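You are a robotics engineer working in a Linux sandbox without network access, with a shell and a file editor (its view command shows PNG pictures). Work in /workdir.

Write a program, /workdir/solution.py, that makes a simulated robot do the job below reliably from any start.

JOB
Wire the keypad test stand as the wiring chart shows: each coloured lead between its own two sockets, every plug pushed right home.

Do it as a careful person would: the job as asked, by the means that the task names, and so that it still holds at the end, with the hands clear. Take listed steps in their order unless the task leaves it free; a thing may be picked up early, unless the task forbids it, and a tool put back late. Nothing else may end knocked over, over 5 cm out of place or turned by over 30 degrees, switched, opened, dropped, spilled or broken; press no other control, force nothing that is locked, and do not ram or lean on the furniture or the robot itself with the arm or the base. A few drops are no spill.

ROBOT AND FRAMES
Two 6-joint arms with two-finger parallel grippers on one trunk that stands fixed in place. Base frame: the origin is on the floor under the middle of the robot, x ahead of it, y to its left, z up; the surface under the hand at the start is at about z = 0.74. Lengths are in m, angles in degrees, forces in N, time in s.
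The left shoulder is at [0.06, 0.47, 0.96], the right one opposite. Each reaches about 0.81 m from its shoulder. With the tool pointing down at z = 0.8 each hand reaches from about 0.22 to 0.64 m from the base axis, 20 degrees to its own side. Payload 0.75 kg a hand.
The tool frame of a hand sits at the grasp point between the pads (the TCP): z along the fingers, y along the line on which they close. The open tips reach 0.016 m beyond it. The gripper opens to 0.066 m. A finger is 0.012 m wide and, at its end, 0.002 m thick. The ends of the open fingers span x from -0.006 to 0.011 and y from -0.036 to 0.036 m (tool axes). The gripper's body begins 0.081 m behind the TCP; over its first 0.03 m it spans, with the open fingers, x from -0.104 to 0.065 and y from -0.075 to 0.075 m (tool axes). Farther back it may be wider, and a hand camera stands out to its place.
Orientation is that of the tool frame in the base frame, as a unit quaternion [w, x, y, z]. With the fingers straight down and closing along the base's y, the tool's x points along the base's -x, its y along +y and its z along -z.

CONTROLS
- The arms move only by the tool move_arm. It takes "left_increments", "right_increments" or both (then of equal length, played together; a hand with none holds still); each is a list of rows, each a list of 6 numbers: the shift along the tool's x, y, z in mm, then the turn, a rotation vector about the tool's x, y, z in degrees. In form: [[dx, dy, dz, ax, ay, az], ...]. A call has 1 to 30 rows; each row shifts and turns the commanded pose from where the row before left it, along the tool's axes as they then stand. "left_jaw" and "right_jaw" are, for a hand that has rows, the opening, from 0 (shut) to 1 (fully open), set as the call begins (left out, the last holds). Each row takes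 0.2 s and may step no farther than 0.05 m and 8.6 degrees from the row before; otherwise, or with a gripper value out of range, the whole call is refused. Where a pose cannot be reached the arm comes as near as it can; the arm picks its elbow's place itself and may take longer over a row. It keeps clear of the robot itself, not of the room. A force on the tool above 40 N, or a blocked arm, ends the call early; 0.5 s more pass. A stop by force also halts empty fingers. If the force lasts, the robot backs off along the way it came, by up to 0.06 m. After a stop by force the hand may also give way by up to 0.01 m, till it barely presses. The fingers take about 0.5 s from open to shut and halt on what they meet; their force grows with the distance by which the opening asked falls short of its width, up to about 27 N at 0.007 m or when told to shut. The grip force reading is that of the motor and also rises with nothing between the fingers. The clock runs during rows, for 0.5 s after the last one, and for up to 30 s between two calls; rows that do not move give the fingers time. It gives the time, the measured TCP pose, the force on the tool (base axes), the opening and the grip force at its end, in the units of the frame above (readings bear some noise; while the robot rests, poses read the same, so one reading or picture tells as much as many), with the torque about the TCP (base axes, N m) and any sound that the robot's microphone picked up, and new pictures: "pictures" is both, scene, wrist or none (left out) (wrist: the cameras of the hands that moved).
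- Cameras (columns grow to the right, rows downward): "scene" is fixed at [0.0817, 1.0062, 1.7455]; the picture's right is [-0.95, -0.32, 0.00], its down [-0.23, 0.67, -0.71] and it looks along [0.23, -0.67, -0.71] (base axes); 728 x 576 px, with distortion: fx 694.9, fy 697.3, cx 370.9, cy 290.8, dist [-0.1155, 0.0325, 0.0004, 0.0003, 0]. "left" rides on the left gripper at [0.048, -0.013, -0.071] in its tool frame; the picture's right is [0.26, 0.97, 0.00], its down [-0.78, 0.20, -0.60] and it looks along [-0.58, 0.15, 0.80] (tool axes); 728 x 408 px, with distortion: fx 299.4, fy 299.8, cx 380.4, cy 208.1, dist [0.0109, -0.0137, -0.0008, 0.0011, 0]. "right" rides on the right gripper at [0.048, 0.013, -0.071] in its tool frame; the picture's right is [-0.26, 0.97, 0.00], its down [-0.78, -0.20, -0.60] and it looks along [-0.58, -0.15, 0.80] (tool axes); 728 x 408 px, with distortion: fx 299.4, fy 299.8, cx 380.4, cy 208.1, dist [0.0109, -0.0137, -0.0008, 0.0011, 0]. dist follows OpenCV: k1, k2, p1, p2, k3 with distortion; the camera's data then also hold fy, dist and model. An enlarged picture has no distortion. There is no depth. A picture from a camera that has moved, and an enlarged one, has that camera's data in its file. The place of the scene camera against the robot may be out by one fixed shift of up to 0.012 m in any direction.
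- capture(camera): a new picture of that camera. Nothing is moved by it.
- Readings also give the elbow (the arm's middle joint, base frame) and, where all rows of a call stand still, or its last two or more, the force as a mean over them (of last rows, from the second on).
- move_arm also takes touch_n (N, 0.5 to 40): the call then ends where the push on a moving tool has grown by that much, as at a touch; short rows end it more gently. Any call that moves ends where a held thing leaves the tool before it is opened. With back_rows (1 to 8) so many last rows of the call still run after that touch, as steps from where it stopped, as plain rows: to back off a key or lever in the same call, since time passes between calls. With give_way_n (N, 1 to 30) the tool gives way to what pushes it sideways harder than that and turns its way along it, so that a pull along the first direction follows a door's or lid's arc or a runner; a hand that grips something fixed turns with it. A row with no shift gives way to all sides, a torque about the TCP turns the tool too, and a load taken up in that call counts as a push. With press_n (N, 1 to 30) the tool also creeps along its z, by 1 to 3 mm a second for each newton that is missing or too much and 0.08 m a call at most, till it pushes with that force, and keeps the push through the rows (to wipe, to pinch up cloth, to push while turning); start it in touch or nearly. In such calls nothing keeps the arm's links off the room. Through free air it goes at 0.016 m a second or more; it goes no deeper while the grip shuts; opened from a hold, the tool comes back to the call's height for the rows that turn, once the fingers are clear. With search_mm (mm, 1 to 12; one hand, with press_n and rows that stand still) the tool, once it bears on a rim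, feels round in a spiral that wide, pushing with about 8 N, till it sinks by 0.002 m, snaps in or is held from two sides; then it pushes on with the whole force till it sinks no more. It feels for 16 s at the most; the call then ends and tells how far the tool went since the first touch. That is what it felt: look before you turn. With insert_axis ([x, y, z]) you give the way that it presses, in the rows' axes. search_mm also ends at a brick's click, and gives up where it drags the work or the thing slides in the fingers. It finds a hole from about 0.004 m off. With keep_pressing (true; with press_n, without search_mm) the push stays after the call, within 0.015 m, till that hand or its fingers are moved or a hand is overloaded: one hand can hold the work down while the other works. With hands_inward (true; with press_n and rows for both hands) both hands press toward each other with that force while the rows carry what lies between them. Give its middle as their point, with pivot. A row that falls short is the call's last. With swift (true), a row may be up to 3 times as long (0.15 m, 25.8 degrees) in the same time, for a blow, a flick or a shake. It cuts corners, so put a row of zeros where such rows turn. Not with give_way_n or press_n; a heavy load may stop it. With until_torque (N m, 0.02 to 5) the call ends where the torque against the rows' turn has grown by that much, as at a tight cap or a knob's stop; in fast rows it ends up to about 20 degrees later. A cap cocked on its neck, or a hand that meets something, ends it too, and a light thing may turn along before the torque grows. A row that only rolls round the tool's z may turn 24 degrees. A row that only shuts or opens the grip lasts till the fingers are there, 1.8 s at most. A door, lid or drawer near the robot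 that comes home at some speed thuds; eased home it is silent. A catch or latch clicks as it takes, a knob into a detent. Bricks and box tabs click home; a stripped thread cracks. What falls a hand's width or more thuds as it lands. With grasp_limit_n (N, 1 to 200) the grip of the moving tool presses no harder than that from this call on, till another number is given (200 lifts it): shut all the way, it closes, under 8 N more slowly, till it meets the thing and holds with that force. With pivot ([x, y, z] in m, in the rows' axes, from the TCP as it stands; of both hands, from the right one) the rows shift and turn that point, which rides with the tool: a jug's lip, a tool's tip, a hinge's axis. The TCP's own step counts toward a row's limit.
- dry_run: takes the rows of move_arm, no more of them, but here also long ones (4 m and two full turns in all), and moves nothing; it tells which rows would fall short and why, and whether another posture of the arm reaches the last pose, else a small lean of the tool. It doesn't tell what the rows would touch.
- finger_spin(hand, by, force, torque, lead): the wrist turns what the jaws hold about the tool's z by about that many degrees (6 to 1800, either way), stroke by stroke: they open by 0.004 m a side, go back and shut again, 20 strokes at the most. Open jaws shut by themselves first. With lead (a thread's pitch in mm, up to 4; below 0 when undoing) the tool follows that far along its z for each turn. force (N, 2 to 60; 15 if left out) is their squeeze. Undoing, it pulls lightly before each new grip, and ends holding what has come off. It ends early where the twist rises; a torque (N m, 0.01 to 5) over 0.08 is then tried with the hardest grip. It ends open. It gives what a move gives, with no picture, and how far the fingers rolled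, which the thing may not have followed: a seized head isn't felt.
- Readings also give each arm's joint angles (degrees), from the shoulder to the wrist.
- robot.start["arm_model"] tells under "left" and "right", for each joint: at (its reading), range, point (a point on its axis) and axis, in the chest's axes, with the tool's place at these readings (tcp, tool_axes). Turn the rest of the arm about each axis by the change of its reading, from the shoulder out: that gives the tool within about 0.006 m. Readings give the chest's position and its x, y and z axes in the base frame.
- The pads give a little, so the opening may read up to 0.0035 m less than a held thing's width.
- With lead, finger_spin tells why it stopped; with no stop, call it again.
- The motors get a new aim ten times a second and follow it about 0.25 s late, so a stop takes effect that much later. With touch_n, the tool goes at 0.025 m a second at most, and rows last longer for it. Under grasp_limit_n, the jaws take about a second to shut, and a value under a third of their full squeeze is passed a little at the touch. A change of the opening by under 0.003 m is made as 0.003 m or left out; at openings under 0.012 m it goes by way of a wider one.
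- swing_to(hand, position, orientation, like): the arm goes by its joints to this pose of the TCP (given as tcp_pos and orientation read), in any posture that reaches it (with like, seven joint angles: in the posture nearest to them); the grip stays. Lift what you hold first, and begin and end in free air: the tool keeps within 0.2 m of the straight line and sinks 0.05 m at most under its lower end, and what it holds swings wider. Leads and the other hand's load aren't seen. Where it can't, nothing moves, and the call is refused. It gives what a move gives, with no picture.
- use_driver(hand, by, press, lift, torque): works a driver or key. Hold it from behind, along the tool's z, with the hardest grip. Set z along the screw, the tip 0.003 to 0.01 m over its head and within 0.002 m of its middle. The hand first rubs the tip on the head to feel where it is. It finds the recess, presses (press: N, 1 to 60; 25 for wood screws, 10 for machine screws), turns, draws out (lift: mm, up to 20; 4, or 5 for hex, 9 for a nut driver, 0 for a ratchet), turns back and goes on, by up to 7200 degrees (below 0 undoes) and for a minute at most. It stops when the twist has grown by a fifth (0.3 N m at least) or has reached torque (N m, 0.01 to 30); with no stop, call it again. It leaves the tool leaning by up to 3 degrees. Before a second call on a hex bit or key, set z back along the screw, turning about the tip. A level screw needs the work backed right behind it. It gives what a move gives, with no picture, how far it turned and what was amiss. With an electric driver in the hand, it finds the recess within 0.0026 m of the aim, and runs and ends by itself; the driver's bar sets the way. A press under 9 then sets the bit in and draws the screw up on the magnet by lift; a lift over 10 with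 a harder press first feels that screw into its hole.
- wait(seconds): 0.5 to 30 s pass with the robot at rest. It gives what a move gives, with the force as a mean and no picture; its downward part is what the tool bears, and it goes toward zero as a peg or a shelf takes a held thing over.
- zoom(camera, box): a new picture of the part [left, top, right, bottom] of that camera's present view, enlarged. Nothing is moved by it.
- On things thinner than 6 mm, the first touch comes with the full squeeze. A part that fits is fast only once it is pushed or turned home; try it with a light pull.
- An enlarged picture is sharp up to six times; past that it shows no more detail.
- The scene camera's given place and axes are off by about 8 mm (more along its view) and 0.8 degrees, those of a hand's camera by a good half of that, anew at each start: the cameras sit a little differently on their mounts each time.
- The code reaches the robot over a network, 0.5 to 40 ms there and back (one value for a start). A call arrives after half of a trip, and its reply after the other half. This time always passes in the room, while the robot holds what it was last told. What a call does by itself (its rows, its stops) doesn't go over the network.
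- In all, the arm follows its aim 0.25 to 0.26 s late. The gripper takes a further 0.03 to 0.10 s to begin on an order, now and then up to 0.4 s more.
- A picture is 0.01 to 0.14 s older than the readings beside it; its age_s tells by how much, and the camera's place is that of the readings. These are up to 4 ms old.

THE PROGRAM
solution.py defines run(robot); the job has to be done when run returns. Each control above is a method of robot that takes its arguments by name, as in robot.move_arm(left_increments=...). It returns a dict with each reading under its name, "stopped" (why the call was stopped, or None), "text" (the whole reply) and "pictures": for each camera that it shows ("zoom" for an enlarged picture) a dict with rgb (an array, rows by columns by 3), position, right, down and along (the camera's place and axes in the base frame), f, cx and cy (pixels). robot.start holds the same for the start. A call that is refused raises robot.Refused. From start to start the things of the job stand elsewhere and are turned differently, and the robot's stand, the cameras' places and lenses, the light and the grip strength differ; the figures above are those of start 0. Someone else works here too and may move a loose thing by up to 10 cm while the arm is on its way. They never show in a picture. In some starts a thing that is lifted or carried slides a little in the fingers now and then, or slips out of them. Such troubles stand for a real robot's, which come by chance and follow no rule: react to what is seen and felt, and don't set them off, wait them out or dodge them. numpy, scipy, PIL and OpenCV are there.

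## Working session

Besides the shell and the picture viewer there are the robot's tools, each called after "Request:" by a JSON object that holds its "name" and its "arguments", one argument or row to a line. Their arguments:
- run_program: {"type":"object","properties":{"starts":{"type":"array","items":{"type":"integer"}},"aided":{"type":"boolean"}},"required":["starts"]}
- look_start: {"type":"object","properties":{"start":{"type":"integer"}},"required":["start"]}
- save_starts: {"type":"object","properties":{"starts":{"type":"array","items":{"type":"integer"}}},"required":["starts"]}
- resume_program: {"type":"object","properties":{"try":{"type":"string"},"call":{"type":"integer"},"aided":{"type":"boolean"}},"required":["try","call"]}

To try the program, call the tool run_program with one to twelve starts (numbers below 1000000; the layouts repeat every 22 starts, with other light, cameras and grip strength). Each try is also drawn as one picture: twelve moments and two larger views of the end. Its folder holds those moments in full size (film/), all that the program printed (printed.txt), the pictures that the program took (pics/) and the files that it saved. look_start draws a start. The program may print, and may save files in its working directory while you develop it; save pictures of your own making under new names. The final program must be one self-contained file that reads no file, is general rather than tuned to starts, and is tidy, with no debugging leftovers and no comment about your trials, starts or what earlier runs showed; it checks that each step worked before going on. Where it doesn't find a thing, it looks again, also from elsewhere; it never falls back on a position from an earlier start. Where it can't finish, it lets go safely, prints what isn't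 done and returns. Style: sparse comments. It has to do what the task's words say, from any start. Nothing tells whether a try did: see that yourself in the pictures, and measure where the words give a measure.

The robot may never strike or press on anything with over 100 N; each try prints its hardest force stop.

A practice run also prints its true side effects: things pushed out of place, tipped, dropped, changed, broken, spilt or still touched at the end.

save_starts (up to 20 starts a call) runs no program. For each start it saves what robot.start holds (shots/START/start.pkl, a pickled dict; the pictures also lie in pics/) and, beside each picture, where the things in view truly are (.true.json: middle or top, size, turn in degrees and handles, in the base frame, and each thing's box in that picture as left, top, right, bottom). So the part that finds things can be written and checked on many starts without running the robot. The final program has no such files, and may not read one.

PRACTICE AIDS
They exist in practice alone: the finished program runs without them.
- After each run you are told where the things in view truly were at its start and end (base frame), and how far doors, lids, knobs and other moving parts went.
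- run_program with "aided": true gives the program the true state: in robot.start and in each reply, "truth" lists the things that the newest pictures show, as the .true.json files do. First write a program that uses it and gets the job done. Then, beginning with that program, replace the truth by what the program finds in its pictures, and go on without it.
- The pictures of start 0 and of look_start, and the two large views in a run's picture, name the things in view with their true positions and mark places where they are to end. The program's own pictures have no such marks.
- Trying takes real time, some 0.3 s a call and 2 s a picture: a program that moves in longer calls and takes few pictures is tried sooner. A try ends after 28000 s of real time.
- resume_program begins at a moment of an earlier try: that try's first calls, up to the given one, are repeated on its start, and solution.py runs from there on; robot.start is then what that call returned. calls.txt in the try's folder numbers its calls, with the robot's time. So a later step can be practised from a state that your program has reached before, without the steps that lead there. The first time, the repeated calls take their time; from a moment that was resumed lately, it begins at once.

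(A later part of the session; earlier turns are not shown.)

```bash
cd /workdir; sed -n 1010,1340p dev/final_solution.py
```

```text
        if error > 2:
            return False
        ids = sorted(found)
        zooms = [arm.zoom(SOCKETS[group], 22, cam) for group in (ids[:len(ids) // 2], ids[len(ids) // 2:])]
        cam, count = fit_rings(cam, [(z, arm.unhidden(z)) for z in zooms], ids, SOCKETS[ids].mean(0), [0.01] * 3 + [0.1] * 3)
        if count < 150:
            return False
        self.views.append((arm, arm.q, cam, 0.007))
        self.refit()
        return True

    def calibrate(self, arm):
        s = self.use(arm).side
        for y, z, opening in ((0.13, 0.24, 0.04), (0.05, 0.3, 0.034), (0.2, 0.3, 0.046)):
            arm.move(([-0.1, s * y, z], tool_axes(-14 * s, 45)), jaw=opening, step=0.048)
            if arm.calibrate_mount(arm.picture([215, 80, 535, 260])):
                break
        else:
            raise Failed('the %s camera could not be calibrated' % arm.name)
        if abs(arm.mount_p[1]) > 0.019:
            self.blinkered.add(arm)
        agreeing = 0
        for x, y, z, yaw, tilt in SOCKET_VIEWS:
            pose = [x, s * y, z], tool_axes(-s * yaw, tilt)
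            if strain(arm, *pose) < np.inf and self.socket_view(arm, pose):
                agreeing = sum(a is arm and np.linalg.norm(a.camera(q=q).p - cam.p) < 0.008 for a, q, cam, _ in self.views)
                if agreeing >= 2:
                    return
        if not agreeing:
            raise Failed('the sockets were not found')

    def read_wiring(self, arm):
        for x, y, z, tilt in ((-0.13, 0.06, 0.4, 46), (-0.08, 0.0, 0.38, 44), (-0.1, 0.12, 0.36, 52)):
            self.use(arm).move(([x, arm.side * y, z], tool_axes(-10 * arm.side, tilt)), jaw=0, step=0.048)
            wiring = read_chart(arm.camera(arm.zoom([[0.25, 0.3, 0.21], [0.25, -0.32, 0.21]], 10)))
            if wiring:
                return wiring
        raise Failed('the wiring chart could not be read')

    def table_mask(self, arm, cam):
        usable = arm.unhidden(cam.pic)
        for lo, hi in STAND_BOXES + [plug_box(s) for s in self.plugged]:
            points = np.array([*product(np.linspace(lo[0], hi[0], 4), np.linspace(lo[1], hi[1], 13), (max(lo[2], 0), hi[2]))])
            ahead = points[(points - cam.p) @ cam.R[:, 2] > 0.03]
            if len(ahead):
                cv2.fillConvexPoly(usable, cv2.convexHull(cam.px(ahead).round().astype(np.int32)), 0)
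        return usable

    def plugs_in(self, arm, pic, colour, centre, reach, least=PLAIN):
        cam = arm.camera(pic)
        usable = self.table_mask(arm, cam)
        x, y = centre[:2]
        grid = table_grid(max(x - reach, -0.32), min(x + reach, 0.2), max(y - reach, -0.49), y + reach)
        found = [f for f in find_plugs(cam, colour, grid, usable) if -0.44 < f[1][1] < 0.5 and on_table(cam, usable, *f[1:])]
        return [(score, c + axis * BODY_L / 2, axis) for score, c, axis in found
                if score > least and all(np.linalg.norm(c - f) > 0.02 for k, f in self.false if k == colour)]

    def look_down(self, centre, arm=None):
        centre = np.clip(centre[:2], [-0.25, -0.36], [0.04, 0.5])

        def options():
            for a in [arm] if arm else self.arms:
                for tilt in (0, -15, 12, 24):
                    R = tool_axes(0, tilt)
                    pose = np.r_[centre, 0] - R @ [-0.075, 0, 0.2], R
                    yield min(strain(a, *pose), 50 - tilt) + (tilt + 15) / 20 + 2 * (a not in self.out), a, pose
        _, arm, pose = min(options(), key=lambda o: o[0])
        self.use(arm).forget()
        return arm, arm.move(pose, jaw=0.066, step=0.048, rest=1, look=True)

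    def overview(self, centre, colours, arm=None, least=PLAIN):
        arm, pic = self.look_down(centre, arm)
        return {colour: self.plugs_in(arm, pic, colour, centre, 0.26, least) for colour in colours}

    def survey(self, arm, places):
        for y in places:
            for colour, found in self.overview(np.array([-0.08, y]), COLOURS, arm).items():
                self.lying[colour] = distinct(self.lying[colour] + found)[:2]

    def find_crossings(self):
        bends = {c: np.mean([origin - axis * 0.13 for _, origin, axis in plugs], 0) for c, plugs in self.lying.items() if plugs}
        for a, b in combinations(bends, 2):
            if (abs(bends[a] - bends[b]) < [0.15, 0.11, 1]).all():
                arm, pic = self.look_down([max(bends[a][0], bends[b][0]) - 0.015, (bends[a][1] + bends[b][1]) / 2])
                lower = lower_lead(pic['rgb'], self.table_mask(arm, arm.camera(pic)), (a, b))
                if lower:
                    self.under.add((lower, a if lower == b else b))

    def open_sockets(self, colour):
        return [s for s in sorted(self.wiring) if self.wiring[s] == colour and s not in self.plugged]

    def other_plugs(self, colour):
        return [plug for c in COLOURS if c != colour and self.open_sockets(c) for plug in self.lying[c]]

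    def search(self, colour):
        wanted = len(self.open_sockets(colour))
        known = [origin - axis * BODY_L / 2 for _, origin, axis in self.lying[colour]]
        last = np.mean(known, 0)[:2] if known else np.array([-0.08, SOCKET_Y[self.open_sockets(colour)].mean()])
        elsewhere = sorted((p for p in SWEEP if np.linalg.norm(p - last) > 0.04), key=lambda p: np.linalg.norm(p - last))
        found = []
        for k, place in enumerate([last] + elsewhere):
            found = distinct(self.overview(place, [colour], least=FAINT)[colour] + found)[:wanted]
            plain, sure = [f for f in found if f[0] > PLAIN], sum(f[0] > SURE for f in found)
            if sure == wanted or (sure and k >= 2) or (plain and k >= 4):
                break
        self.lying[colour] = plain or found[:1]
        return self.lying[colour]

    def follow(self, colour, origin, axis):
        arm, pic = self.look_down(origin - axis * 0.075)
        found = self.plugs_in(arm, pic, colour, origin, 0.06)
        _, origin, axis = min(found, key=lambda f: np.linalg.norm(f[1] - origin), default=(0, origin, axis))
        cam = arm.camera(pic)
        usable = self.table_mask(arm, cam)
        return *find_cord(cam, usable, colour, origin, axis), cam, usable

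    def pinned(self, colour, origin, axis, socket):
        """Whether the cord runs under a finished lead that it would drag along to this socket."""
        ys = origin[1] - axis[1] * np.array([0, 0.14])
        for other in COLOURS:
            ends = SOCKET_Y[[s for s in self.plugged if self.wiring[s] == other]]
            far = len(ends) == 2 and abs(ends - SOCKET_Y[socket]).min() > 0.1
            if far and ys.min() < ends.max() + 0.04 and ys.max() > ends.min() - 0.04:
                _, cord, cam, _ = self.follow(colour, origin, axis)
                mask = opened(colour_mask(cam.rgb, other, 0.4) > 0.9, 2)
                if last_cover(cam, cord, mask) > BODY_L + 0.012:
                    return True
        return False

    # Choosing

    def reach(self, arm, socket, tilt):
        near = frozenset(s for s in self.plugged if abs(s - socket) == 1)
        if (arm, socket, tilt, near) not in self.reaches:
            self.reaches[arm, socket, tilt, near] = best_roll(arm, nominal_hold(tilt), socket, near)
        return self.reaches[arm, socket, tilt, near]

    def ways(self, origin, axis, socket):
        out = []
        for arm in self.arms:
            for tilt in TILTS:
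                cost = pick_cost(arm, origin, axis, tilt, self.plugged) + 0.5 * self.attempts[socket, arm, tilt]
                if cost < np.inf:
                    out += [(cost + self.reach(arm, socket, tilt)[0], arm, tilt, True), (cost + DETOUR, arm, tilt, False)]
        return sorted(out, key=lambda w: w[0])

    def can_take(self, colour, score, origin, axis):
        return score > PLAIN and bool(self.ways(origin, axis, self.open_sockets(colour)[0]))

    def stranded(self, colour, plugs):
        """The plug that no hand can take, or that its mate would drag against the stand's corner."""
        for plug in sorted(plugs, key=lambda f: abs(f[1][1])):
            if (len(plugs) == 2 and beside_stand(plug[1])) or not self.can_take(colour, *plug):
                return plug[1:]
        return None

    def anchors(self, colour):
        return [SOCKETS[s] - FORWARD * 0.045 for s in self.plugged if self.wiring[s] == colour]

    def pinches(self, colour, cord, cam, others, cover):
        for stretch in cord[3:28:2]:
            overhang = max(0, *(TABLE_CORNER + 0.015 - stretch.point[:2]))
            if stretch.shown and overhang < 0.055:
                way = 1 if stretch.axis[0] > -0.2 else -1
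                crowd = covered(cam, others, stretch.point, stretch.axis, (-0.008, 0.009), 0.015, UP)
                crowd += sum(max(0, 0.8 - 20 * np.linalg.norm(stretch.point - p)) for c, p in self.pinched if c == colour)
                for arm, tilt in product(self.arms, (8, 20)):
                    cost = pick_cost(arm, *pinch(stretch.point, way * stretch.axis, tilt), self.plugged)
                    cost = 0.5 * cost + 0.02 * tilt + 0.3 * (arm not in self.out)
                    if cost < np.inf:
                        cost += 15 * crowd + 60 * overhang + 10 * stretch.back + 6 * (stretch.back < cover + 0.015)
                        yield cost, stretch, way, arm, tilt

    def tow_plans(self, colour, origin, cord, cam, usable):
        others = foreign(cam.rgb, colour, 1.1) * usable
        rest = (cord_mask(cam, usable, colour, origin) > 0.5).astype(np.uint8)
        cv2.polylines(rest, [cam.px([origin] + [s.point for s in cord]).round().astype(np.int32)], False, 0, 11)
        cover, lengths = last_cover(cam, cord, others), (0.05, 0.08, 0.11, 0.14, 0.18, 0.22)
        pulls = np.array([turn('z', angle) @ FORWARD * far for far in lengths for angle in range(60, 301, 15)])
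        pinches = self.pinches(colour, cord, cam, np.maximum(others, rest), cover)
        for first, stretch, way, arm, tilt in sorted(pinches, key=lambda p: p[0])[:4]:
            targets, need, plans = stretch.point + pulls, max(0.05, (cover + 0.02) * (stretch.back > cover)), []
            for target, end, scrapes in zip(targets, *trail(stretch, targets, origin * [1, 1, 0] + UP * CORD_R)):
                slack = all(np.linalg.norm(target - a) < 0.3 - stretch.back for a in self.anchors(colour))
                if slack and free_to_use(target) and PLATFORM[0] + 0.035 - self.stand[0] < target[0] < FREE_X[1]:
                    axis = unit(end - target)
                    cost = (8 * covered(cam, others, end, axis, (-0.01, 0.04), 0.02, UP)
                            + 40 * max(0, need - np.linalg.norm(end - origin)) + 6 * scrapes + 40 * max(0, end[0] + 0.06)
                            + (heading(axis) / 70) ** 2 + 3 * np.linalg.norm(target - stretch.point))
                    plans.append((first + cost, target, end + UP * (BODY_R - CORD_R), axis))
            for cost, target, end, axis in sorted(plans, key=lambda p: p[0])[:8]:
                after = min([w[0] for w in self.ways(end, axis, self.open_sockets(colour)[0])] + [12])
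                cost += 0.3 * after + 0.3 * pick_cost(arm, *pinch(target, way * axis, tilt), self.plugged)
                if cost < np.inf:
                    last = grip_pose(*pinch(target, way * axis, tilt))
                    yield cost, arm, stretch.point, way * stretch.axis, tilt, last, (1, end, axis)

    def tangle(self, plugs, k, socket, sockets):
        other = plugs[1 - k][1]
        end = dragged(other, socket)
        buried = np.linalg.norm(end - other) > 0.02 and any(abs(SOCKET_Y[s] - end[1]) < 0.05 for s in self.plugged)
        passes = (SOCKET_Y[socket] - other[1]) * (1 - 2 * k) < 0.01
        return 3 * buried + 2 * passes + 1.5 * (socket != sockets[k]) + 6 * beside_stand(other)

    def choose(self, colour, plugs):
        sockets, options = self.open_sockets(colour), []
        left = frame(unit(sum(f[2] for f in plugs) + FORWARD * 0.1))[:, 1]
        plugs = sorted(plugs, key=lambda f: -f[1] @ left)
        for k, (score, origin, axis) in enumerate(plugs):
            for socket in sockets:
                extra = 5 * np.linalg.norm(origin - SOCKETS[socket]) + 5 * max(0, 1.15 - score)
                extra += self.tangle(plugs, k, socket, sockets) if len(plugs) == 2 else 0
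                for cost, *way in self.ways(origin, axis, socket)[:1]:
                    options.append((0.3 * cost + extra, origin, axis, socket, *way))
        return min(options, key=lambda o: o[0])[1:]

    def next_colour(self):
        def cost(colour):
            ys = SOCKET_Y[[s for s in self.wiring if self.wiring[s] == colour]]
            covers = sum(np.clip((0.045 - abs(o[1] - ys).min()) / 0.02, 0, 1) + 0.6 * (ys.min() - 0.02 < o[1] < ys.max() + 0.02)
                         for _, o, _ in self.other_plugs(colour))
            hidden = sum(score < 1.1 for score, _, _ in self.lying[colour])
            buried = any(lower == colour and self.open_sockets(upper) for lower, upper in self.under)
            return 6 * buried + covers + 0.4 * hidden + 0.8 * (self.arms[int(ys.mean() + self.stand[1] < 0.03)] not in self.out)
        todo = [c for c in COLOURS if self.open_sockets(c) and self.tries[c] < MAX_TRIES]
        return min(todo, key=lambda c: (self.tries[c] // 4, len(self.open_sockets(c)), cost(c)), default=None)

    # Handling a plug

    def hover(self, arm, colour, origin, axis, tilt):
        self.use(arm)
        for first in (True, False, False, False):
            pose = grip_pose(origin, axis, tilt)
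            pic = arm.move(*[backed(pose, d) for d in (0.1, HOVER)[not first:]], jaw=0.04, step=0.04, rest=1, look=True)
            found = self.plugs_in(arm, pic, colour, origin, 0.075)
            _, seen, along = min(found, key=lambda f: np.linalg.norm(f[1] - origin) - 0.1 * f[0], default=(0, origin, axis))
            if np.linalg.norm(seen - along * BODY_L / 2 - origin + axis * BODY_L / 2) < 0.022:
                zoom = arm.zoom([seen + along * (PIN_L + 0.004), seen - along * (BODY_L + 0.018)], 26)
                cam, usable = arm.camera(zoom), arm.unhidden(zoom)
                fit = fit_plug(cam, colour, guesses(seen, along, LYING), [0.004, 0.004, 0.002, 0.1, 0.012], usable)
                if fit.count < 45 or fit.share < 0.5:
                    self.false.append((colour, seen - along * BODY_L / 2))
                    break
                if np.linalg.norm(fit.origin - origin) < 0.02 and fit.axis @ axis > 0.92:
                    return fit.origin, fit.axis, cam, clutter(cam, usable, colour, fit.origin, fit.axis)
                seen, along = fit.origin, fit.axis
            origin, axis = np.r_[seen[:2], BODY_R], unit(along * [1, 1, 0])
            if pick_cost(arm, origin, axis, tilt, self.plugged) == np.inf:
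                self.lying[colour] = [(1, origin, axis)]
                if not self.ways(origin, axis, self.open_sockets(colour)[0]):
                    self.caught.add(colour)
                break
        raise Failed('the %s plug does not lie as it was seen' % colour)

    def entry(self, origin, axis, tilt, cam, mask):
        """Where along the plug, and how wide open, the fingers come down beside it without taking in another cord."""
        pose, grip = grip_pose(origin, axis, tilt), grip_offset(tilt)

        def crowd(back, opening):
            return covered(cam, mask, origin, axis, (back - 0.007, back + 0.008), opening / 2 + 0.003, -pose[1][:, 2])

        def cost(way):
            ahead, opening = way
            room = min(clearance(*backed(shifted(pose, axis * ahead), d), opening, self.plugged) for d in (0, 0.016))
            return (crowd(grip - ahead, opening) + 0.2 * crowd(grip, opening) + 0.03 * crowding(room + 0.003)
                    + max(3.5 * ahead, -5 * ahead) + (OPENING - opening) * 8)
        ahead, opening = min(product(np.arange(-4, 6) * 0.007, (OPENING, 0.021)), key=cost)
        return ahead, opening, crowd(grip - ahead, opening) > 0.14

    def grip(self, arm, pose, opening, entry=None):
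        if entry:
            arm.creep(backed(entry, 0.035), backed(entry, 0.016), jaw=opening, step=0.012, rest=0)
            arm.creep(backed(entry, 0.0015), backed(pose, 0.0015), step=0.006, rest=0)
        else:
            arm.creep(backed(pose, 0.016), jaw=opening, step=0.012, rest=0)
        arm.creep(backed(pose, -0.0007), step=0.006, rest=0)
        if (arm.pose()[0] - pose[0])[2] > 0.001 and arm.force[2] < 4:
            arm.creep(backed(pose, -0.001), rest=0)
        arm.send(STILL, jaw=0)

    def pick(self, arm, colour, origin, axis, tilt, may_tow):
        """Returns how the plug is held and the way up from the table, or nothing where it had better be towed first."""
        origin, axis, cam, mask = self.hover(arm, colour, origin, axis, tilt)
        pose, level = grip_pose(origin, axis, tilt), unit(axis * [1, 1, 0])
        ahead, opening, crowded = self.entry(origin, axis, tilt, cam, mask)
        if (crowded and may_tow) or clearance(*pose, 0.022, self.plugged) < -0.001:
            return self.tow(colour, origin, level), None
        self.grip(arm, pose, opening, shifted(pose, level * ahead) if ahead else None)
        if not 0.009 < arm.opening < 0.0142:
            raise Failed('the %s plug was missed' % colour)
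        here, self.holding = arm.pose(), (colour, tilt)
        under = covered(cam, mask, origin, axis, (-PIN_L, grip_offset(tilt)), BODY_R, -pose[1][:, 2]) > 0.1 and ahead <= 0
        way = [here, shifted(here, UP * 0.005 - level * 0.03 if under else [-0.008, 0, 0.014])]
        way.append(shifted(way[-1], [-0.008, 0, CARRY_Z - 0.02]))
        if way[-1][0][0] > -0.075:
            way.append((np.r_[-0.085, way[-1][0][1:]], here[1]))
        origin, axis = in_tool(here, origin, axis)
        return (origin * [1, 0, 1], unit(axis * [1, 0, 1])), way

    def tow(self, colour, origin, axis):
        """Draws a plug into the open by its cord."""
        self.doing = 'tow'
        self.caught.discard(colour)
        self.tows[colour] += 1
        self.tries[colour] += self.tows[colour] > 2
        origin, cord, cam, usable = self.follow(colour, origin, axis)
        plan = min(self.tow_plans(colour, origin, cord, cam, usable), key=lambda p: p[0], default=None)
        if not plan:
            if sum(s.shown for s in cord) < 10:
                self.false.append((colour, origin - axis * BODY_L / 2))
            raise Failed('the %s cord cannot be taken' % colour)
        _, arm, point, along, tilt, end, plug = plan
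        self.pinched.append((colour, point))
        pose = grip_pose(*pinch(point, along, tilt))
        pic = self.use(arm).move(backed(pose, 0.1), backed(pose, HOVER), jaw=0.04, rest=1, look=True)
        point = centre_on_cord(arm.camera(pic), arm.unhidden(pic), colour, point, along)
        if point is None:
            raise Failed('the %s cord does not lie as it was seen' % colour)
        pose = grip_pose(*pinch(point, along, tilt))
        for deeper in (0, 0.0025, 0.005):
            self.grip(arm, shifted(pose, -UP * deeper), 0.018)
            if arm.opening > 0.0006 or arm.force[2] > 8:
                break
        if not 0.0006 < arm.opening < 0.007:
            raise Failed('the %s cord was missed' % colour)
        self.lying[colour] = [plug] + [f for f in self.lying[colour] if np.linalg.norm(f[1] - origin) > 0.03][:1]
        arm.move(shifted(arm.pose(), UP * 0.04), shifted(end, UP * 0.04), step=0.02)
        self.lower(arm, end)
        self.failed[colour], self.pinched, self.false = [], [], []

    def carry(self, arm, *poses):
```

```bash
cd /workdir; sed -n 1340,1670p dev/final_solution.py
```

```text
    def carry(self, arm, *poses):
        arm.move(*poses, step=0.024)
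        self.check_hold(arm)

    def check_hold(self, arm):
        if arm.opening < 0.008:
            self.holding = None
            raise Failed('the plug slipped out')

    def let_go(self, arm):
        p, R = backed(arm.pose(), 0.045)
        self.holding = None
        arm.move((p, R), (np.r_[p[:2], max(p[2], 0.11)], R), jaw=max(arm.opening, 0.024), wait=2, step=0.025)

    def lower(self, arm, pose):
        arm.move(shifted(pose, UP * 0.016), step=0.02)
        arm.creep(shifted(pose, UP * 0.003), step=0.006, rest=0)
        self.let_go(arm)

    def put_back(self, arm, way):
        """Goes back the way it came, which also undoes a loop that was caught on the way."""
        p, R = arm.pose()
        clear = [(p - FORWARD * 0.015, R), (np.r_[p[0] - 0.03, p[1], max(p[2], CARRY_Z + 0.02)], R)]
        self.carry(arm, *(clear if p[0] > -0.07 and abs(p[1]) < 0.26 else []), *way[:1:-1])
        self.lower(arm, way[0])

    def set_down(self, arm, socket, way):
        (colour, tilt), start = self.holding, arm.pose()[0]
        others = [o - a * k for _, o, a in self.other_plugs(colour) for k in (0, 0.04, 0.09)]
        others += [SOCKETS[s] - FORWARD * k for s in self.plugged for k in (0.05, 0.09, 0.13)]

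        def cost(spot):
            crowd = sum(max(0, 0.045 - np.linalg.norm((spot - FORWARD * 0.018 - o)[:2])) for o in others) * 60
            taut = sum(max(0, np.linalg.norm(spot - FORWARD * 0.04 - a) - 0.22) for a in self.anchors(colour)) * 300
            direct = min([w[0] for w in self.ways(spot, FORWARD, socket) if w[3]] + [20 + 30 * abs(spot[1] - SOCKET_Y[socket])])
            posture = min(pick_cost(arm, spot, FORWARD, tilt, self.plugged), 100)
            return crowd + taut + direct + posture + 3 * np.linalg.norm(spot - start)
        low, high = sorted((start[1], SOCKET_Y[socket]))
        spots = np.array([*product((-0.08, -0.12, -0.16), np.arange(low - 0.06, high + 0.07, 0.03), [BODY_R])])
        spot = min(filter(free_to_use, spots), key=cost)
        pose = grip_pose(spot, FORWARD, tilt)
        self.carry(arm, *way, shifted(pose, UP * (CARRY_Z - 0.01)))
        self.lying[colour] = [(1, spot, FORWARD)]
        self.lower(arm, pose)

    def held_plug(self, arm, zoom, colour, held):
        self.check_hold(arm)
        cam, usable = arm.in_hand(zoom), arm.unhidden(zoom)
        fit = fit_plug(cam, colour, guesses(*held, HELD), [0.004, 0.0007, 0.003, 0.025, 0.12], usable)
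        if fit.count < 35 or fit.share < 0.5:
            raise Failed('the %s plug sits badly in the fingers' % colour)
        if draped(cam, usable, colour, fit.origin, fit.axis):
            raise Failed('another cord hangs on the %s plug' % colour)
        return fit.origin, fit.axis

    def sight(self, arm, socket, held, pic=None):
        p, R = arm.pose()
        zoom = arm.zoom([p + R @ (held[0] - held[1] * (BODY_L + 0.012)), SOCKETS[socket] + [0, 0, 0.008]], 24)
        cam, views = arm.camera(zoom), [(zoom, arm.unhidden(zoom))]
        shift, score = socket_shift(cam, socket, 0.01 if pic else 0.003)
        sigma = [0.004 if pic else 0.001, 0.003, 0.003] + [0.008] * 3
        cam, count = fit_rings(cam.at(cam.R, cam.p - shift), views, [socket], SOCKETS[socket], sigma)
        if score < (0.4 if pic else 0.3) or count < 35:
            return zoom, False
        if pic:
            which = [s for s in range(11) if abs(SOCKET_Y[s] - SOCKET_Y[socket]) < 0.16]
            cam = fit_rings(cam, views + [(pic, arm.unhidden(pic))], which, SOCKETS[socket], [0.002] * 3 + [0.008] * 3)[0]
            self.views.append((arm, arm.q, cam, 0.015))
        arm.stands_at(cam)
        return zoom, True

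    def rehearse(self, arm, socket, tilt):
        """Measures the hand's error at a socket beforehand, for a camera that cannot see between the closed fingers."""
        held = nominal_hold(tilt)
        pose = socket_pose(held, socket, self.reach(arm, socket, tilt)[1], -0.012)
        self.use(arm).forget()
        arm.move(backed(pose, 0.08), backed(pose, 0.02), jaw=0.032)
        seen = self.sight(arm, socket, held, arm.creep(backed(pose, 0.008), look=True))[1]
        error = arm.shift, arm.twist
        arm.forget()
        arm.move(backed(pose, 0.08))
        return error if seen else None

    def tip(self, arm, held, socket):
        p, R = arm.pose()
        return p + R @ (held[0] + held[1] * PIN_L) - SOCKETS[socket]

    def stroke(self, arm, held, pose, lag, force, aside, twist=0):
        """Aims so far beyond the pose that the soft joints deliver this force along the socket's axis."""
        to_base, q = turn('z', self.stand[3]) @ arm.twist.T, arm.joints(*pose, arm.q)[0]
        _, R, J = arm.fk(q + arm.offset)
        wrench = np.r_[to_base @ np.r_[force, aside], np.cross(R @ held[0], to_base @ FORWARD * force) + UP * twist]
        arm.shove(q + lag + J.T @ wrench / STIFFNESS)

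    def push_home(self, arm, held, socket, roll, lag, strokes=STROKES):
        """Pushes harder and harder until the plug snaps in, and then once more."""
        trim, arm.heard = np.array([0, -2.]), ''
        tip = self.tip(arm, held, socket)
        for force, y, z in strokes:
            snapped, on_rim = 'snap' in arm.heard, tip[0] < 0.003 and force > (10 if arm.force[0] < -12 else 15)
            if on_rim or tip[0] > PIN_L + 0.005 or abs(tip[1:]).max() > 0.006:
                break
            aside = np.clip(-1500 * tip[1:], -3, 3) + [y, z]
            pose = socket_pose(held, socket, roll, min(tip[0], PIN_L) + 0.002)
            self.stroke(arm, held, pose, lag, force, aside + trim, -0.09 * y)
            if not arm.reply['stopped']:
                trim = np.clip(trim + 0.6 * (arm.force[1:] + aside - [1.5 * arm.side, 0]), -8, 8)
            tip = self.tip(arm, held, socket)
            if snapped:
                break
        depth = min(tip[0], PIN_L)
        self.stroke(arm, held, socket_pose(held, socket, roll, depth), lag, 0, [0, 0])
        if 'snap' in arm.heard and depth > 0.006:
            self.firm.add(socket)
        return depth

    def pull_out(self, arm, held, socket, roll, lag, tilt):
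        arm.heard = ''
        for force in (8, 14, 19, 23, 26):
            self.stroke(arm, held, socket_pose(held, socket, roll, 0.006), lag, -force, [0, 0])
            if self.tip(arm, held, socket)[0] < 0:
                self.check_hold(arm)
                self.plugged.discard(socket)
                self.holding = self.wiring[socket], tilt
                clear = socket_pose(held, socket, roll, -0.045)
                self.set_down(arm, socket, [clear, shifted(clear, UP * 0.03)])
                return self.caught.add(self.wiring[socket])
        self.stroke(arm, held, socket_pose(held, socket, roll, PIN_L), lag, 0, [0, 0])
        self.let_go(arm)

    def bring(self, arm, way, pose):
        arrival = [shifted(pose, [-0.008, 0, 0.035]), pose]
        self.carry(arm, *way, *arrival)
        for height in (0.1, 0.14, None):
            behind = (arm.pose()[0] - pose[0]) * [0, 1, 0]
            if abs(behind[1]) < 0.013:
                return
            if not height:
                raise Failed('the lead is caught')
            # A loop that hangs on the plug slides off its tail once the plug is ahead of the loop's sockets.
            slack = unit(behind) * 0.07
            detour = [slack + [-0.02, 0, 0.04], slack + [0, 0, height], slack + [0.07, 0, height],
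                      [0.07, 0, height] - slack / 3, [0, 0, height]]
            self.carry(arm, *[shifted(pose, by) for by in detour], *arrival)

    def insert(self, arm, colour, socket, held, way, rehearsed):
        roll, misses = best_roll(arm, held, socket, self.plugged)[1], 0

        def at(depth):
            return shifted(socket_pose(held, socket, roll, depth), AIMS[misses])
        self.bring(arm, way, at(-0.032))
        arm.shift, arm.twist = rehearsed or (arm.shift, arm.twist)
        for aside in (0, 0, 0.004, -0.004, 0, 0.007):
            pic = arm.creep(shifted(peephole(arm, held, socket, at(-0.021)), [0, aside, 0]), look=True)
            zoom, seen = self.sight(arm, socket, held, pic)
            held = self.held_plug(arm, zoom, colour, held)
            if socket_cost(arm, held, socket, roll, self.plugged) == np.inf:
                cost, roll = best_roll(arm, held, socket, self.plugged)
                if cost == np.inf:
                    raise Failed('the %s plug cannot be put in as it is held' % colour)
                arm.move(at(-0.032), step=0.008)
            elif seen or rehearsed:
                arm.creep(at(-0.009))
                held = self.held_plug(arm, self.sight(arm, socket, held)[0], colour, held)
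                for depth in (-0.004, -0.0025, -0.002, -0.0016, -0.0012):
                    arm.creep(at(depth), step=0.004, rest=0)
                    off = abs(self.tip(arm, held, socket) - AIMS[misses])[1:].max()
                    if off < 0.0007 and depth > -0.003:
                        break
                if off > 0.005:
                    raise Failed('the %s plug is held back from its socket' % colour)
                lag = arm.aim - arm.q
                arm.creep(at(0.0035), step=0.003, rest=0)
                if self.push_home(arm, held, socket, roll, lag) > 0.006:
                    self.plugged.add(socket)
                    self.let_go(arm)
                    return self.refit()
                misses = (misses + 1) % len(AIMS)
                self.carry(arm, shifted(at(-0.012), [0, 0, 0.003]), shifted(at(-0.032), [0, 0, 0.004]))
        self.blinkered.add(arm)
        raise Failed('the %s plug would not go into its socket' % colour)

    def wire(self, colour):
        self.doing = 'search'
        plugs = self.search(colour)
        if not plugs:
            self.false = []
            for socket in self.open_sockets(colour):
                self.make_sure(socket)
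            raise Failed('no loose %s plug was found' % colour)
        # What has failed twice running is not tried a third time.
        lately, tows = self.failed[colour][-2:], self.tows[colour]
        may_tow = lately != ['tow', 'tow'] and (tows < 4 or (tows + self.tries[colour]) % 3 > 0)
        plug = self.stranded(colour, plugs)
        if plug and (may_tow or not any(self.can_take(colour, *p) for p in plugs)):
            return self.tow(colour, *plug)
        origin, axis, socket, arm, tilt, direct = self.choose(colour, plugs)
        if may_tow and (lately == ['pick', 'pick'] or colour in self.caught or self.pinned(colour, origin, axis, socket)):
            return self.tow(colour, origin, axis)
        self.doing = 'pick'
        rehearsed = self.rehearse(arm, socket, tilt) if direct and arm in self.blinkered else None
        held, way = self.pick(arm, colour, origin, axis, tilt, may_tow)
        if not held:
            return
        self.attempts[socket, arm, tilt] += 1
        self.lying[colour] = [(score, dragged(o, socket), a) for score, o, a in plugs if o is not origin]
        self.false = []
        try:
            if not direct:
                self.tries[colour] += 1
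                return self.set_down(arm, socket, way[1:])
            self.insert(arm, colour, socket, held, way[1:], rehearsed)
        except Failed:
            if self.holding:
                self.caught.add(colour)
                self.lying[colour] = plugs
                self.put_back(arm, way)
            raise
        self.tows[colour], self.failed[colour] = 0, []
        if socket not in self.firm:
            self.make_sure(socket)

    # Checking

    def make_sure(self, socket):
        """Looks at the plug in this socket and pushes it again until no gap is left. Returns whether it is home."""
        colour = self.wiring[socket]
        ways = [(self.reach(a, socket, t)[0] + ((t - 17) / 15) ** 2 + (a not in self.out), a, t)
                for a, t in product(self.arms, TILTS)]
        pushes = 0
        for cost, arm, tilt in sorted(ways, key=lambda w: w[0])[:5]:
            if cost == np.inf:
                break
            held, roll = nominal_hold(tilt), self.reach(arm, socket, tilt)[1]
            pose = socket_pose(held, socket, roll, PIN_L)
            self.use(arm).forget()
            far = np.linalg.norm(arm.pose()[0] - backed(pose, HOVER)[0]) > 0.12
            arm.move(*[backed(pose, d) for d in (0.09, HOVER)[not far:]], jaw=0.04, rest=1)
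            zoom = arm.zoom(SOCKETS[socket] + [[0.005, 0, 0.008], [-0.055, 0, 0]], 24)
            cam, usable = arm.camera(zoom), arm.unhidden(zoom)
            fit = fit_plug(cam, colour, guesses(SOCKETS[socket], FORWARD, SEATED), [0.004, 0.004, 0.002, 0.04, 0.02], usable)
            gap, contrast = plug_gap(cam, usable, fit.origin, fit.axis)
            if fit.count < 40 or fit.share < 0.45:
                if socket_shift(cam, socket, 0.006)[1] > 0.6:
                    self.plugged.discard(socket)
                    self.firm.discard(socket)
                    return False
                continue
            self.plugged.add(socket)
            gap, sharp = max(gap, 0) if contrast > 0.15 else 0, contrast > 0.15 and fit.share > 0.8
            if socket in self.firm and gap < (0.0007 if sharp else 0.003):
                return True
            arm.shift = SOCKETS[socket] - FORWARD * gap - fit.origin
            pose = socket_pose(held, socket, roll, PIN_L - gap)
            arm.creep(backed(pose, 0.016), jaw=0.024, step=0.012, rest=0)
            arm.creep(pose, step=0.006, rest=0)
            lag = arm.aim - arm.q
            arm.send(STILL, jaw=0)
            if 0.009 < arm.opening < 0.0142:
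                if pushes >= 2 and socket not in self.firm and gap > 0.0013:
                    self.tries[colour] += 1
                    return self.pull_out(arm, held, socket, roll, lag, tilt)
                light = socket in self.firm and not pushes and gap < 0.002
                self.firm.discard(socket)
                self.push_home(arm, held, socket, roll, lag, STROKES[1:5] if light else STROKES)
                if gap < (0.002 if light else 0.0013) and contrast > 0.15:
                    self.firm.add(socket)
                pushes += 1
            self.let_go(arm)
        return False

    def wire_all(self):
        while colour := self.next_colour():
            self.attempt(self.wire, colour)

    def attempt(self, step, what):
        try:
            return step(what)
        except (Failed, ValueError, cv2.error) as trouble:
            colour = self.wiring.get(what, what)
            self.tries[colour] += 3 if 'force' in str(trouble) else 1
            self.failed[colour].append(self.doing)
            self.troubles[colour] = trouble
            self.get_clear()

    def get_clear(self):
        for arm in self.out:
            p, R = arm.pose()
            if self.holding and p[0] < -0.06:
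                with suppress(Failed):
                    arm.move((np.r_[p[:2], 0.03], R), step=0.01)
            for _ in range(2):
                with suppress(Failed):
                    self.let_go(arm)
                    break

    def work(self):
        left, right = self.arms
        self.calibrate(right)
        self.survey(right, (-0.05, -0.19, -0.33))
        self.calibrate(left)
        self.wiring = self.read_wiring(left)
        self.survey(left, (0.38, 0.23, 0.09))
        self.find_crossings()
        for _ in range(3):
            self.wire_all()
            self.home = {s for s in sorted(self.plugged, reverse=right in self.out) if self.attempt(self.make_sure, s)}
            if self.home == set(self.wiring):
                return

    def report(self):
        if not self.wiring:
            print('Not done: no lead has been wired.')
        for socket in sorted(set(self.wiring) - self.home):
            colour = self.wiring[socket]
            why = self.troubles.get(colour, 'it could not be confirmed')
            print('Not done: the %s plug for socket %d from the left is not home (%s).' % (colour, socket + 1, why))


def run(robot):
    job = Job(robot)
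    try:
        job.work()
    except Exception as trouble:
        print('Stopped early:', trouble)
        job.get_clear()
    with suppress(Failed):
        job.use(None)
    job.report()
```

```bash
cd /workdir; ls runs | tail -30; cat tmp/k.sh; cat tmp/z.py; cat tmp/y.py; cat dev/dbg.py
```

```text
033_start75
034_start76
034_start77
034_start78
034_start79
034_start80
034_start81
034_start82
034_start83
034_start84
034_start85
034_start86
034_start87
035_start79
035_start85
036_start79
037_start79
038_start85
039_start88
039_start89
039_start90
039_start91
039_start92
039_start93
039_start94
039_start95
039_start96
039_start97
039_start98
039_start99
#!/bin/bash
grep -E "^(=====|TROUB|PUT|MISS|SNAG|crossing|lying|DONE|   TOW|   pinned|   set down|   pick |   options|   closed|   PULL|  #.*(stopp|reach))" /workdir/runs/$1/say.txt | sed 's/np.float64//g; s/array//g; s/  */ /g' | cut -c1-${2:-200}
import sys; sys.path.insert(0,'/workdir/tmp')
from lib import *
# z.py cols width run:n run:n ...
cols,w=int(sys.argv[1]),int(sys.argv[2]); ims=[]; logs={}
for a in sys.argv[3:]:
    run,ns=a.split(':')
    run=glob.glob(f'/workdir/runs/{run}')[0].split('/')[-1]
    log=logs.setdefault(run,None) or replies(run); logs[run]=log
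    for n in ns.split(','):
        n=int(n)
        while not log[n-1][3].get('pictures'): n+=1
        p=list(log[n-1][3]['pictures'].values())[0]
        im=cv2.resize(rgb(p)['rgb'],(w,w*408//728),interpolation=cv2.INTER_AREA)
        cv2.putText(im,f'{run[4:]} {n}',(4,16),0,0.55,(255,255,0),1); ims.append(im)
while len(ims)%cols: ims.append(ims[0]*0)
cv2.imwrite('/workdir/tmp/o.png',np.vstack([np.hstack(ims[i:i+cols]) for i in range(0,len(ims),cols)])[:,:,::-1])
# y.py run cols width from to [step]: contact sheet of a run's pictures by file index
import sys,glob,os,cv2,numpy as np,json
run,cols,w=sys.argv[1],int(sys.argv[2]),int(sys.argv[3])
fs={int(os.path.basename(f).split('_')[0]):f for f in sorted(glob.glob(f'/workdir/runs/{run}/pics/*.png'))}
idx=[]
for a in sys.argv[4].split(','):
    if '-' in a: lo,hi=a.split('-'); idx+=[i for i in sorted(fs) if int(lo)<=i<=int(hi)]
    else: idx.append(int(a))
ims=[]
for i in idx:
    im=cv2.resize(cv2.imread(fs[i]),(w,w*408//728),interpolation=cv2.INTER_AREA)
    cv2.putText(im,os.path.basename(fs[i])[:-4],(4,16),0,0.55,(0,255,255),1); ims.append(im)
while len(ims)%cols: ims.append(ims[0]*0)
cv2.imwrite('/workdir/tmp/o.png',np.vstack([np.hstack(ims[i:i+cols]) for i in range(0,len(ims),cols)]))

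import pickle, time, os, traceback
np.set_printoptions(precision=4, suppress=True, linewidth=220)
def say(*a):
    with open('say.txt', 'a') as f: print(*a, file=f)
class Spy:
    def __init__(s, robot): s.r = robot; s.start = robot.start; s.Refused = robot.Refused; s.n = 0; s.log = []; pickle.dump(robot.start, open('start.pkl', 'wb'))
    def __getattr__(s, name):
        def call(**kw):
            r = getattr(s.r, name)(**kw); s.n += 1
            s.log.append((s.n, name, kw, {k: ({c: {a: b for a, b in p.items() if a != 'rgb'} for c, p in v.items()} if k == 'pictures' else v) for k, v in r.items()}))
            for c, p in r.get('pictures', {}).items(): p['n'] = s.n
            extra = [l for l in r['text'].split('\n') if l and (not l.startswith(('left', 'right', 'chest', 't:', 'pictures', 'stops so far')) or 'out of reach' in l) and 'times; it has' not in l]
            if extra: say('  #%d' % s.n, name, extra)
            return r
        return call
    def dump(s): pickle.dump(s.log, open('calls.pkl', 'wb'))
def keep(name, obj):
    os.makedirs('k', exist_ok=True); pickle.dump(obj, open('k/%s.pkl' % name, 'wb'))
```

```bash
cd /workdir; d=$(ls -d runs/039*88*); ls $d; grep -n "" $d/calls.txt | sed -n 285,302p | cut -c1-260; grep -n -E "\[(2[89][0-9]|30[0-9])\]|#(2[89][0-9]|30[0-9])" $d/printed.txt | cut -c1-220 | head -40
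```

```text
calls.pkl
calls.txt
film
film.png
pics
printed.txt
say.txt
solution.py
start.pkl
285:285 376.8 s move_arm
286:286 378.4 s move_arm
287:287 379.5 s move_arm
288:288 380.4 s move_arm
289:289 382.0 s move_arm
290:290 382.7 s move_arm
291:291 383.4 s move_arm
292:292 384.8 s move_arm
293:293 386.2 s move_arm
294:294 387.2 s move_arm
295:295 388.0 s move_arm
296:296 389.5 s move_arm
297:297 392.3 s move_arm
298:298 392.4 s zoom
299:299 394.4 s move_arm
300:300 394.4 s zoom
301:301 396.4 s move_arm
302:302 396.4 s zoom
```

```bash
cd /workdir; grep -n -B22 -A14 "#295" runs/039_start88/say.txt | cut -c1-250
```

```text
585-      tip [-15.1  -6.1  -2.9] [-0.8 -0.2] F [-15.4   7.9   5.5] snap []
586-left t 376.8 creep 4 mm [-9.1 -6.1 -2.8] F [-18.4   4.9   6.2] open 0.011
587-      tip [-11.7  -6.7  -3.2] [-1.1 -0.3] F [-18.4   4.9   6.2] snap []
588-left t 378.4 creep 5 mm [-6.2 -7.4 -2.1] F [-15.8   0.    3.6] open 0.0108
589-      tip [-8.2 -8.  -2.1] [-0.9  0.3] F [-15.8   0.    3.6] snap []
590-left t 379.5 creep 3 mm [-5.8 -2.4 -2.5] F [-20.7   3.2   2.1] open 0.0108
591-      tip [-7.5 -2.4 -2.7] [-0.2 -0.1] F [-20.7   3.2   2.1] snap []
592-left t 380.4 creep 2 mm [-4.4 -2.4 -1.7] F [-20.9   1.2   2.5] open 0.0108
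593-      tip [-5.7 -2.4 -1.7] [-0.1  0.2] F [-20.9   1.2   2.5] snap []
594-left t 382.0 creep 5 mm [ 4.1 -0.2  3.8] F [-22.4   2.6   0.5] open 0.0108
595-      tip [ 7.8 -0.4  4.5] [-0.2  1.5] F [-22.4   2.6   0.5]  []
596-   push 5 0 0 t 382.7 [ 0. -2.]
597-      tip [12.7 -1.   3.3] [-0.4  1.2] F [-25.9   0.1  -0.2]  []
598-  #291 move_arm ['stopped in row 1 (left hand): the arm was blocked; the commanded pose is now the measured one']
599-  #292 move_arm ['heard: snap', 'stopped in row 3 (left hand): the arm was blocked; the commanded pose is now the measured one']
600-   push 10 0 0 t 384.8 [-0.4973 -3.92  ]
601-      tip [15.2 -1.2  1.7] [-0.3  0.8] F [ 0.  -0.5 -1.3] snap []
602-  #293 move_arm ['stopped in row 3 (left hand): the arm was blocked; the commanded pose is now the measured one']
603-   push 15 0 0 t 386.2 [-0.4973 -3.92  ]
604-      tip [15.3 -1.1  1.7] [-0.2  1.2] F [0.2 1.9 1.3] snap []
605-      tip [15.5 -1.4  1.8] [-0.  1.] F [-19.7  -0.7   2.2] snap []
606-   rest [ 0.0155 -0.0014  0.0018]
607:  #295 move_arm ['stopped in row 1 (left hand): the force on the tool passed its limit at 40 N (the readings are from after the stop); the commanded pose is now the measured one']
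608-PUT BACK
609-TROUBLE stopped in row 1 (left hand): the force on the tool passed its limit at 40 N (the readings are from after the stop); the commanded pose is now the measured one 
610-left t 389.5 move 5 q [ 46.  42.  69. -16.  58.  55.] mm [-0.8  0.3 -4.7] F [-1.1  0.3 -1.6] open 0.0238
611-
612-===== check call 296
613-left t 392.3 move 8 q [ 24.  20. 111. -13.  34.  34.] mm [ 1.1 -2.8  1.9] F [-1.3  0.3  0.9] open 0.0398
614-   seated 0 red left 15 130 0.91 [ 0.5 -3.1  2.4] [ 1.     0.011 -0.009] gap -0.2 0.50 call 298
615-left t 394.4 move 2 q [ 29.  22. 107. -14.  37.  40.] mm [-2.1 -2.   1.3] F [-2.6  1.4  1.1] open 0.0398
616-   seated 1 black left 15 84 0.59 [-1.2 -2.7  6.4] [0.998 0.019 0.063] gap -2.2 0.14 call 300
617-left t 396.4 move 2 q [ 34.  26. 101. -15.  41.  45.] mm [-1.9 -0.7 -0.1] F [-2.1  2.   0.5] open 0.0398
618-   seated 2 green left 15 118 0.88 [-0.6 -2.3  1.6] [ 1.     0.01  -0.015] gap 0.0 0.50 call 302
619-left t 398.3 move 2 q [ 40.  32.  90. -16.  46.  51.] mm [-2.3 -0.2  0.1] F [-2.5  3.   0.9] open 0.0398
620-   seated 3 red left 15 158 0.85 [ 0.8 -1.8 -0.5] [ 0.999 -0.005  0.048] gap -0.4 0.50 call 304
621-left t 400.1 move 2 q [ 44.  36.  82. -16.  51.  54.] mm [-2.7 -0.9  0. ] F [-3.2  3.9  0.4] open 0.0398
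```

```bash
cd /workdir; bash tmp/k.sh 039_start94 170 | head -70
```

```text
crossing red green lower green call 27
crossing yellow blue lower None call 29
lying {'black': [(1.25, [-72.0, 284.0], -30), (1.24, [-25.0, 362.0], -30)], 'red': [(1.25, [-137.0, 93.0], -15), (0.91, [-156.0, 7.0], -15)], 'yellow': [(1.25, [-100.0, -
===== yellow [7, 8] call 29
 options [(0.79, [-0.102, -0.118], 7, 'right', 20, True), (2.07, [-0.102, -0.118], 8, 'right', 20, True), (4.48, [-0.082, -0.205], 7, 'right', 20, True), (0.54, [-0.082, 
 pick [-0.0812 -0.2087 0.0065] [ 0.975 0.22 -0.008] ahead 0.000 0.028 crowd 0.00 -> 0.00
 closed 0.0115 32.4 [1.346 1.6977 0.9 ]
MISS
 #64 move_arm ['stopped in row 1 (right hand): the arm was blocked; the commanded pose is now the measured one']
===== yellow [7] call 66
 options [(0.69, [-0.087, -0.081], 7, 'left', 20, True)]
 pick [-0.0858 -0.0823 0.0049] [ 0.987 0.16 -0.008] ahead 0.000 0.028 crowd 0.00 -> 0.00
 closed 0.0109 32.3 [ 0.8771 2.8845 -0.2471]
MISS
===== blue [6, 9] call 108
 TOW [ 0.008 -0.321 0.006] cover 0 38 call 111 ((2.03), 'right', ([-0.038, -0.294, 0.002]), -30, 20, ([-0.118, -0.272, 0.018]), ([-0.065, -0.29 , 0.006]), -19)
 closed 0.0025 32.2 [ 1.2892 -1.9489 0.2044]
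===== blue [6, 9] call 120
 options [(2.01, [-0.062, -0.281], 6, 'right', 25, True), (2.08, [-0.062, -0.281], 9, 'right', 15, True), (6.09, [-0.04, -0.395], 6, 'right', 25, True), (3.16, [-0.04, -0
 pick [-0.0623 -0.2836 0.0063] [ 0.965 -0.264 -0.011] ahead 0.000 0.028 crowd 0.00 -> 0.00
 closed 0.0115 31.8 [ 0.882 -0.1219 0.4084]
 #141 move_arm ['heard: snap', 'stopped in row 1 (right hand): the arm was blocked; the commanded pose is now the measured one']
 #142 move_arm ['stopped in row 3 (right hand): the arm was blocked; the commanded pose is now the measured one']
===== blue [9] call 144
 options [(0.48, [-0.078, -0.236], 9, 'right', 15, True)]
 pick [-0.078 -0.2359 0.0064] [ 0.781 -0.624 -0.027] ahead 0.000 0.028 crowd 0.00 -> 0.00
 closed 0.0111 31.9 [-1.3105 -1.1197 -0.5668]
===== red [0, 3] call 165
 options [(1.03, [-0.137, 0.092], 0, 'left', 15, True), (2.24, [-0.137, 0.092], 3, 'left', 15, True), (4.9, [-0.159, 0.005], 0, 'left', 15, True), (2.91, [-0.159, 0.005],
 pick [-0.1368 0.0957 0.0061] [ 0.972 -0.234 -0.037] ahead 0.000 0.028 crowd 0.02 -> 0.02
 closed 0.0115 31.7 [ 0.8157 0.5066 -0.3044]
===== red [3] call 187
 options [(1.11, [-0.198, -0.002], 3, 'left', 15, True)]
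 pinned? blue 0
 pick [-0.1967 -0.0016 0.0044] [ 0.325 -0.945 0.039] ahead 0.000 0.028 crowd 0.00 -> 0.00
 closed 0.0109 31.7 [4.9891 0.7978 1.9519]
===== green [2, 4] call 210
 options [(0.37, [-0.053, 0.11], 2, 'left', 15, True), (1.97, [-0.053, 0.11], 4, 'left', 15, True), (4.22, [-0.061, 0.022], 2, 'left', 15, True), (0.36, [-0.061, 0.022], 
 pick [-0.0604 0.0245 0.006 ] [ 0.966 -0.256 -0.023] ahead 0.000 0.028 crowd 0.00 -> 0.00
 closed 0.0115 32.4 [ 0.9179 -0.4596 -0.3787]
===== green [2] call 231
 options [(0.32, [-0.048, 0.12], 2, 'left', 15, True)]
 pick [-0.0477 0.1218 0.0061] [ 0.992 -0.125 -0.016] ahead 0.000 0.028 crowd 0.00 -> 0.00
 closed 0.0111 32.1 [ 0.5246 -2.0893 -0.0365]
MISS
MISS
MISS
MISS
MISS
PUT BACK
TROUBLE the green plug would not go into its socket 
===== green [2] call 305
 options [(0.32, [-0.043, 0.124], 2, 'left', 20, True)]
 TOW [-0.044 0.125 0.006] cover 0.1081 36 call 307 ((5.57), 'left', ([-0.175, 0.111, 0.002]), 28, 8, ([-0.129, -0.063, 0.017]), ([-0.085, 0.063, 0.006]), 71)
 closed 0.0029 32.4 [ 0.7886 0.1063 -0.846 ]
===== green [2] call 315
 options [(0.62, [-0.089, 0.07], 2, 'left', 20, True)]
 pinned? yellow 0
 pinned? blue 0
 pick [-0.0897 0.0732 0.0051] [0.477 0.879 0.007] ahead 0.000 0.028 crowd 0.00 -> 0.00
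 closed 0.0109 32.4 [-1.2194 0.0335 0.6788]
===== black [1, 5] call 342
 options [(2.93, [-0.03, 0.362], 1, 'left', 15, True), (8.37, [-0.03, 0.362], 5, 'left', 15, True), (2.2, [-0.072, 0.283], 1, 'left', 10, True), (4.57, [-0.072, 0.283], 5
 pick [-0.0726 0.2846 0.0069] [ 0.88 -0.474 0.043] ahead 0.000 0.028 crowd 0.00 -> 0.00
 closed 0.0115 31.8 [-1.1322 -4.5229 0.657 ]
MISS
MISS
===== black [5] call 416
 options [(1.9, [-0.031, 0.369], 5, 'left', 15, True)]
 pick [-0.0313 0.3712 0.0068] [0.871 0.489 0.039] ahead 0.000 0.028 crowd 0.00 -> 0.00
```

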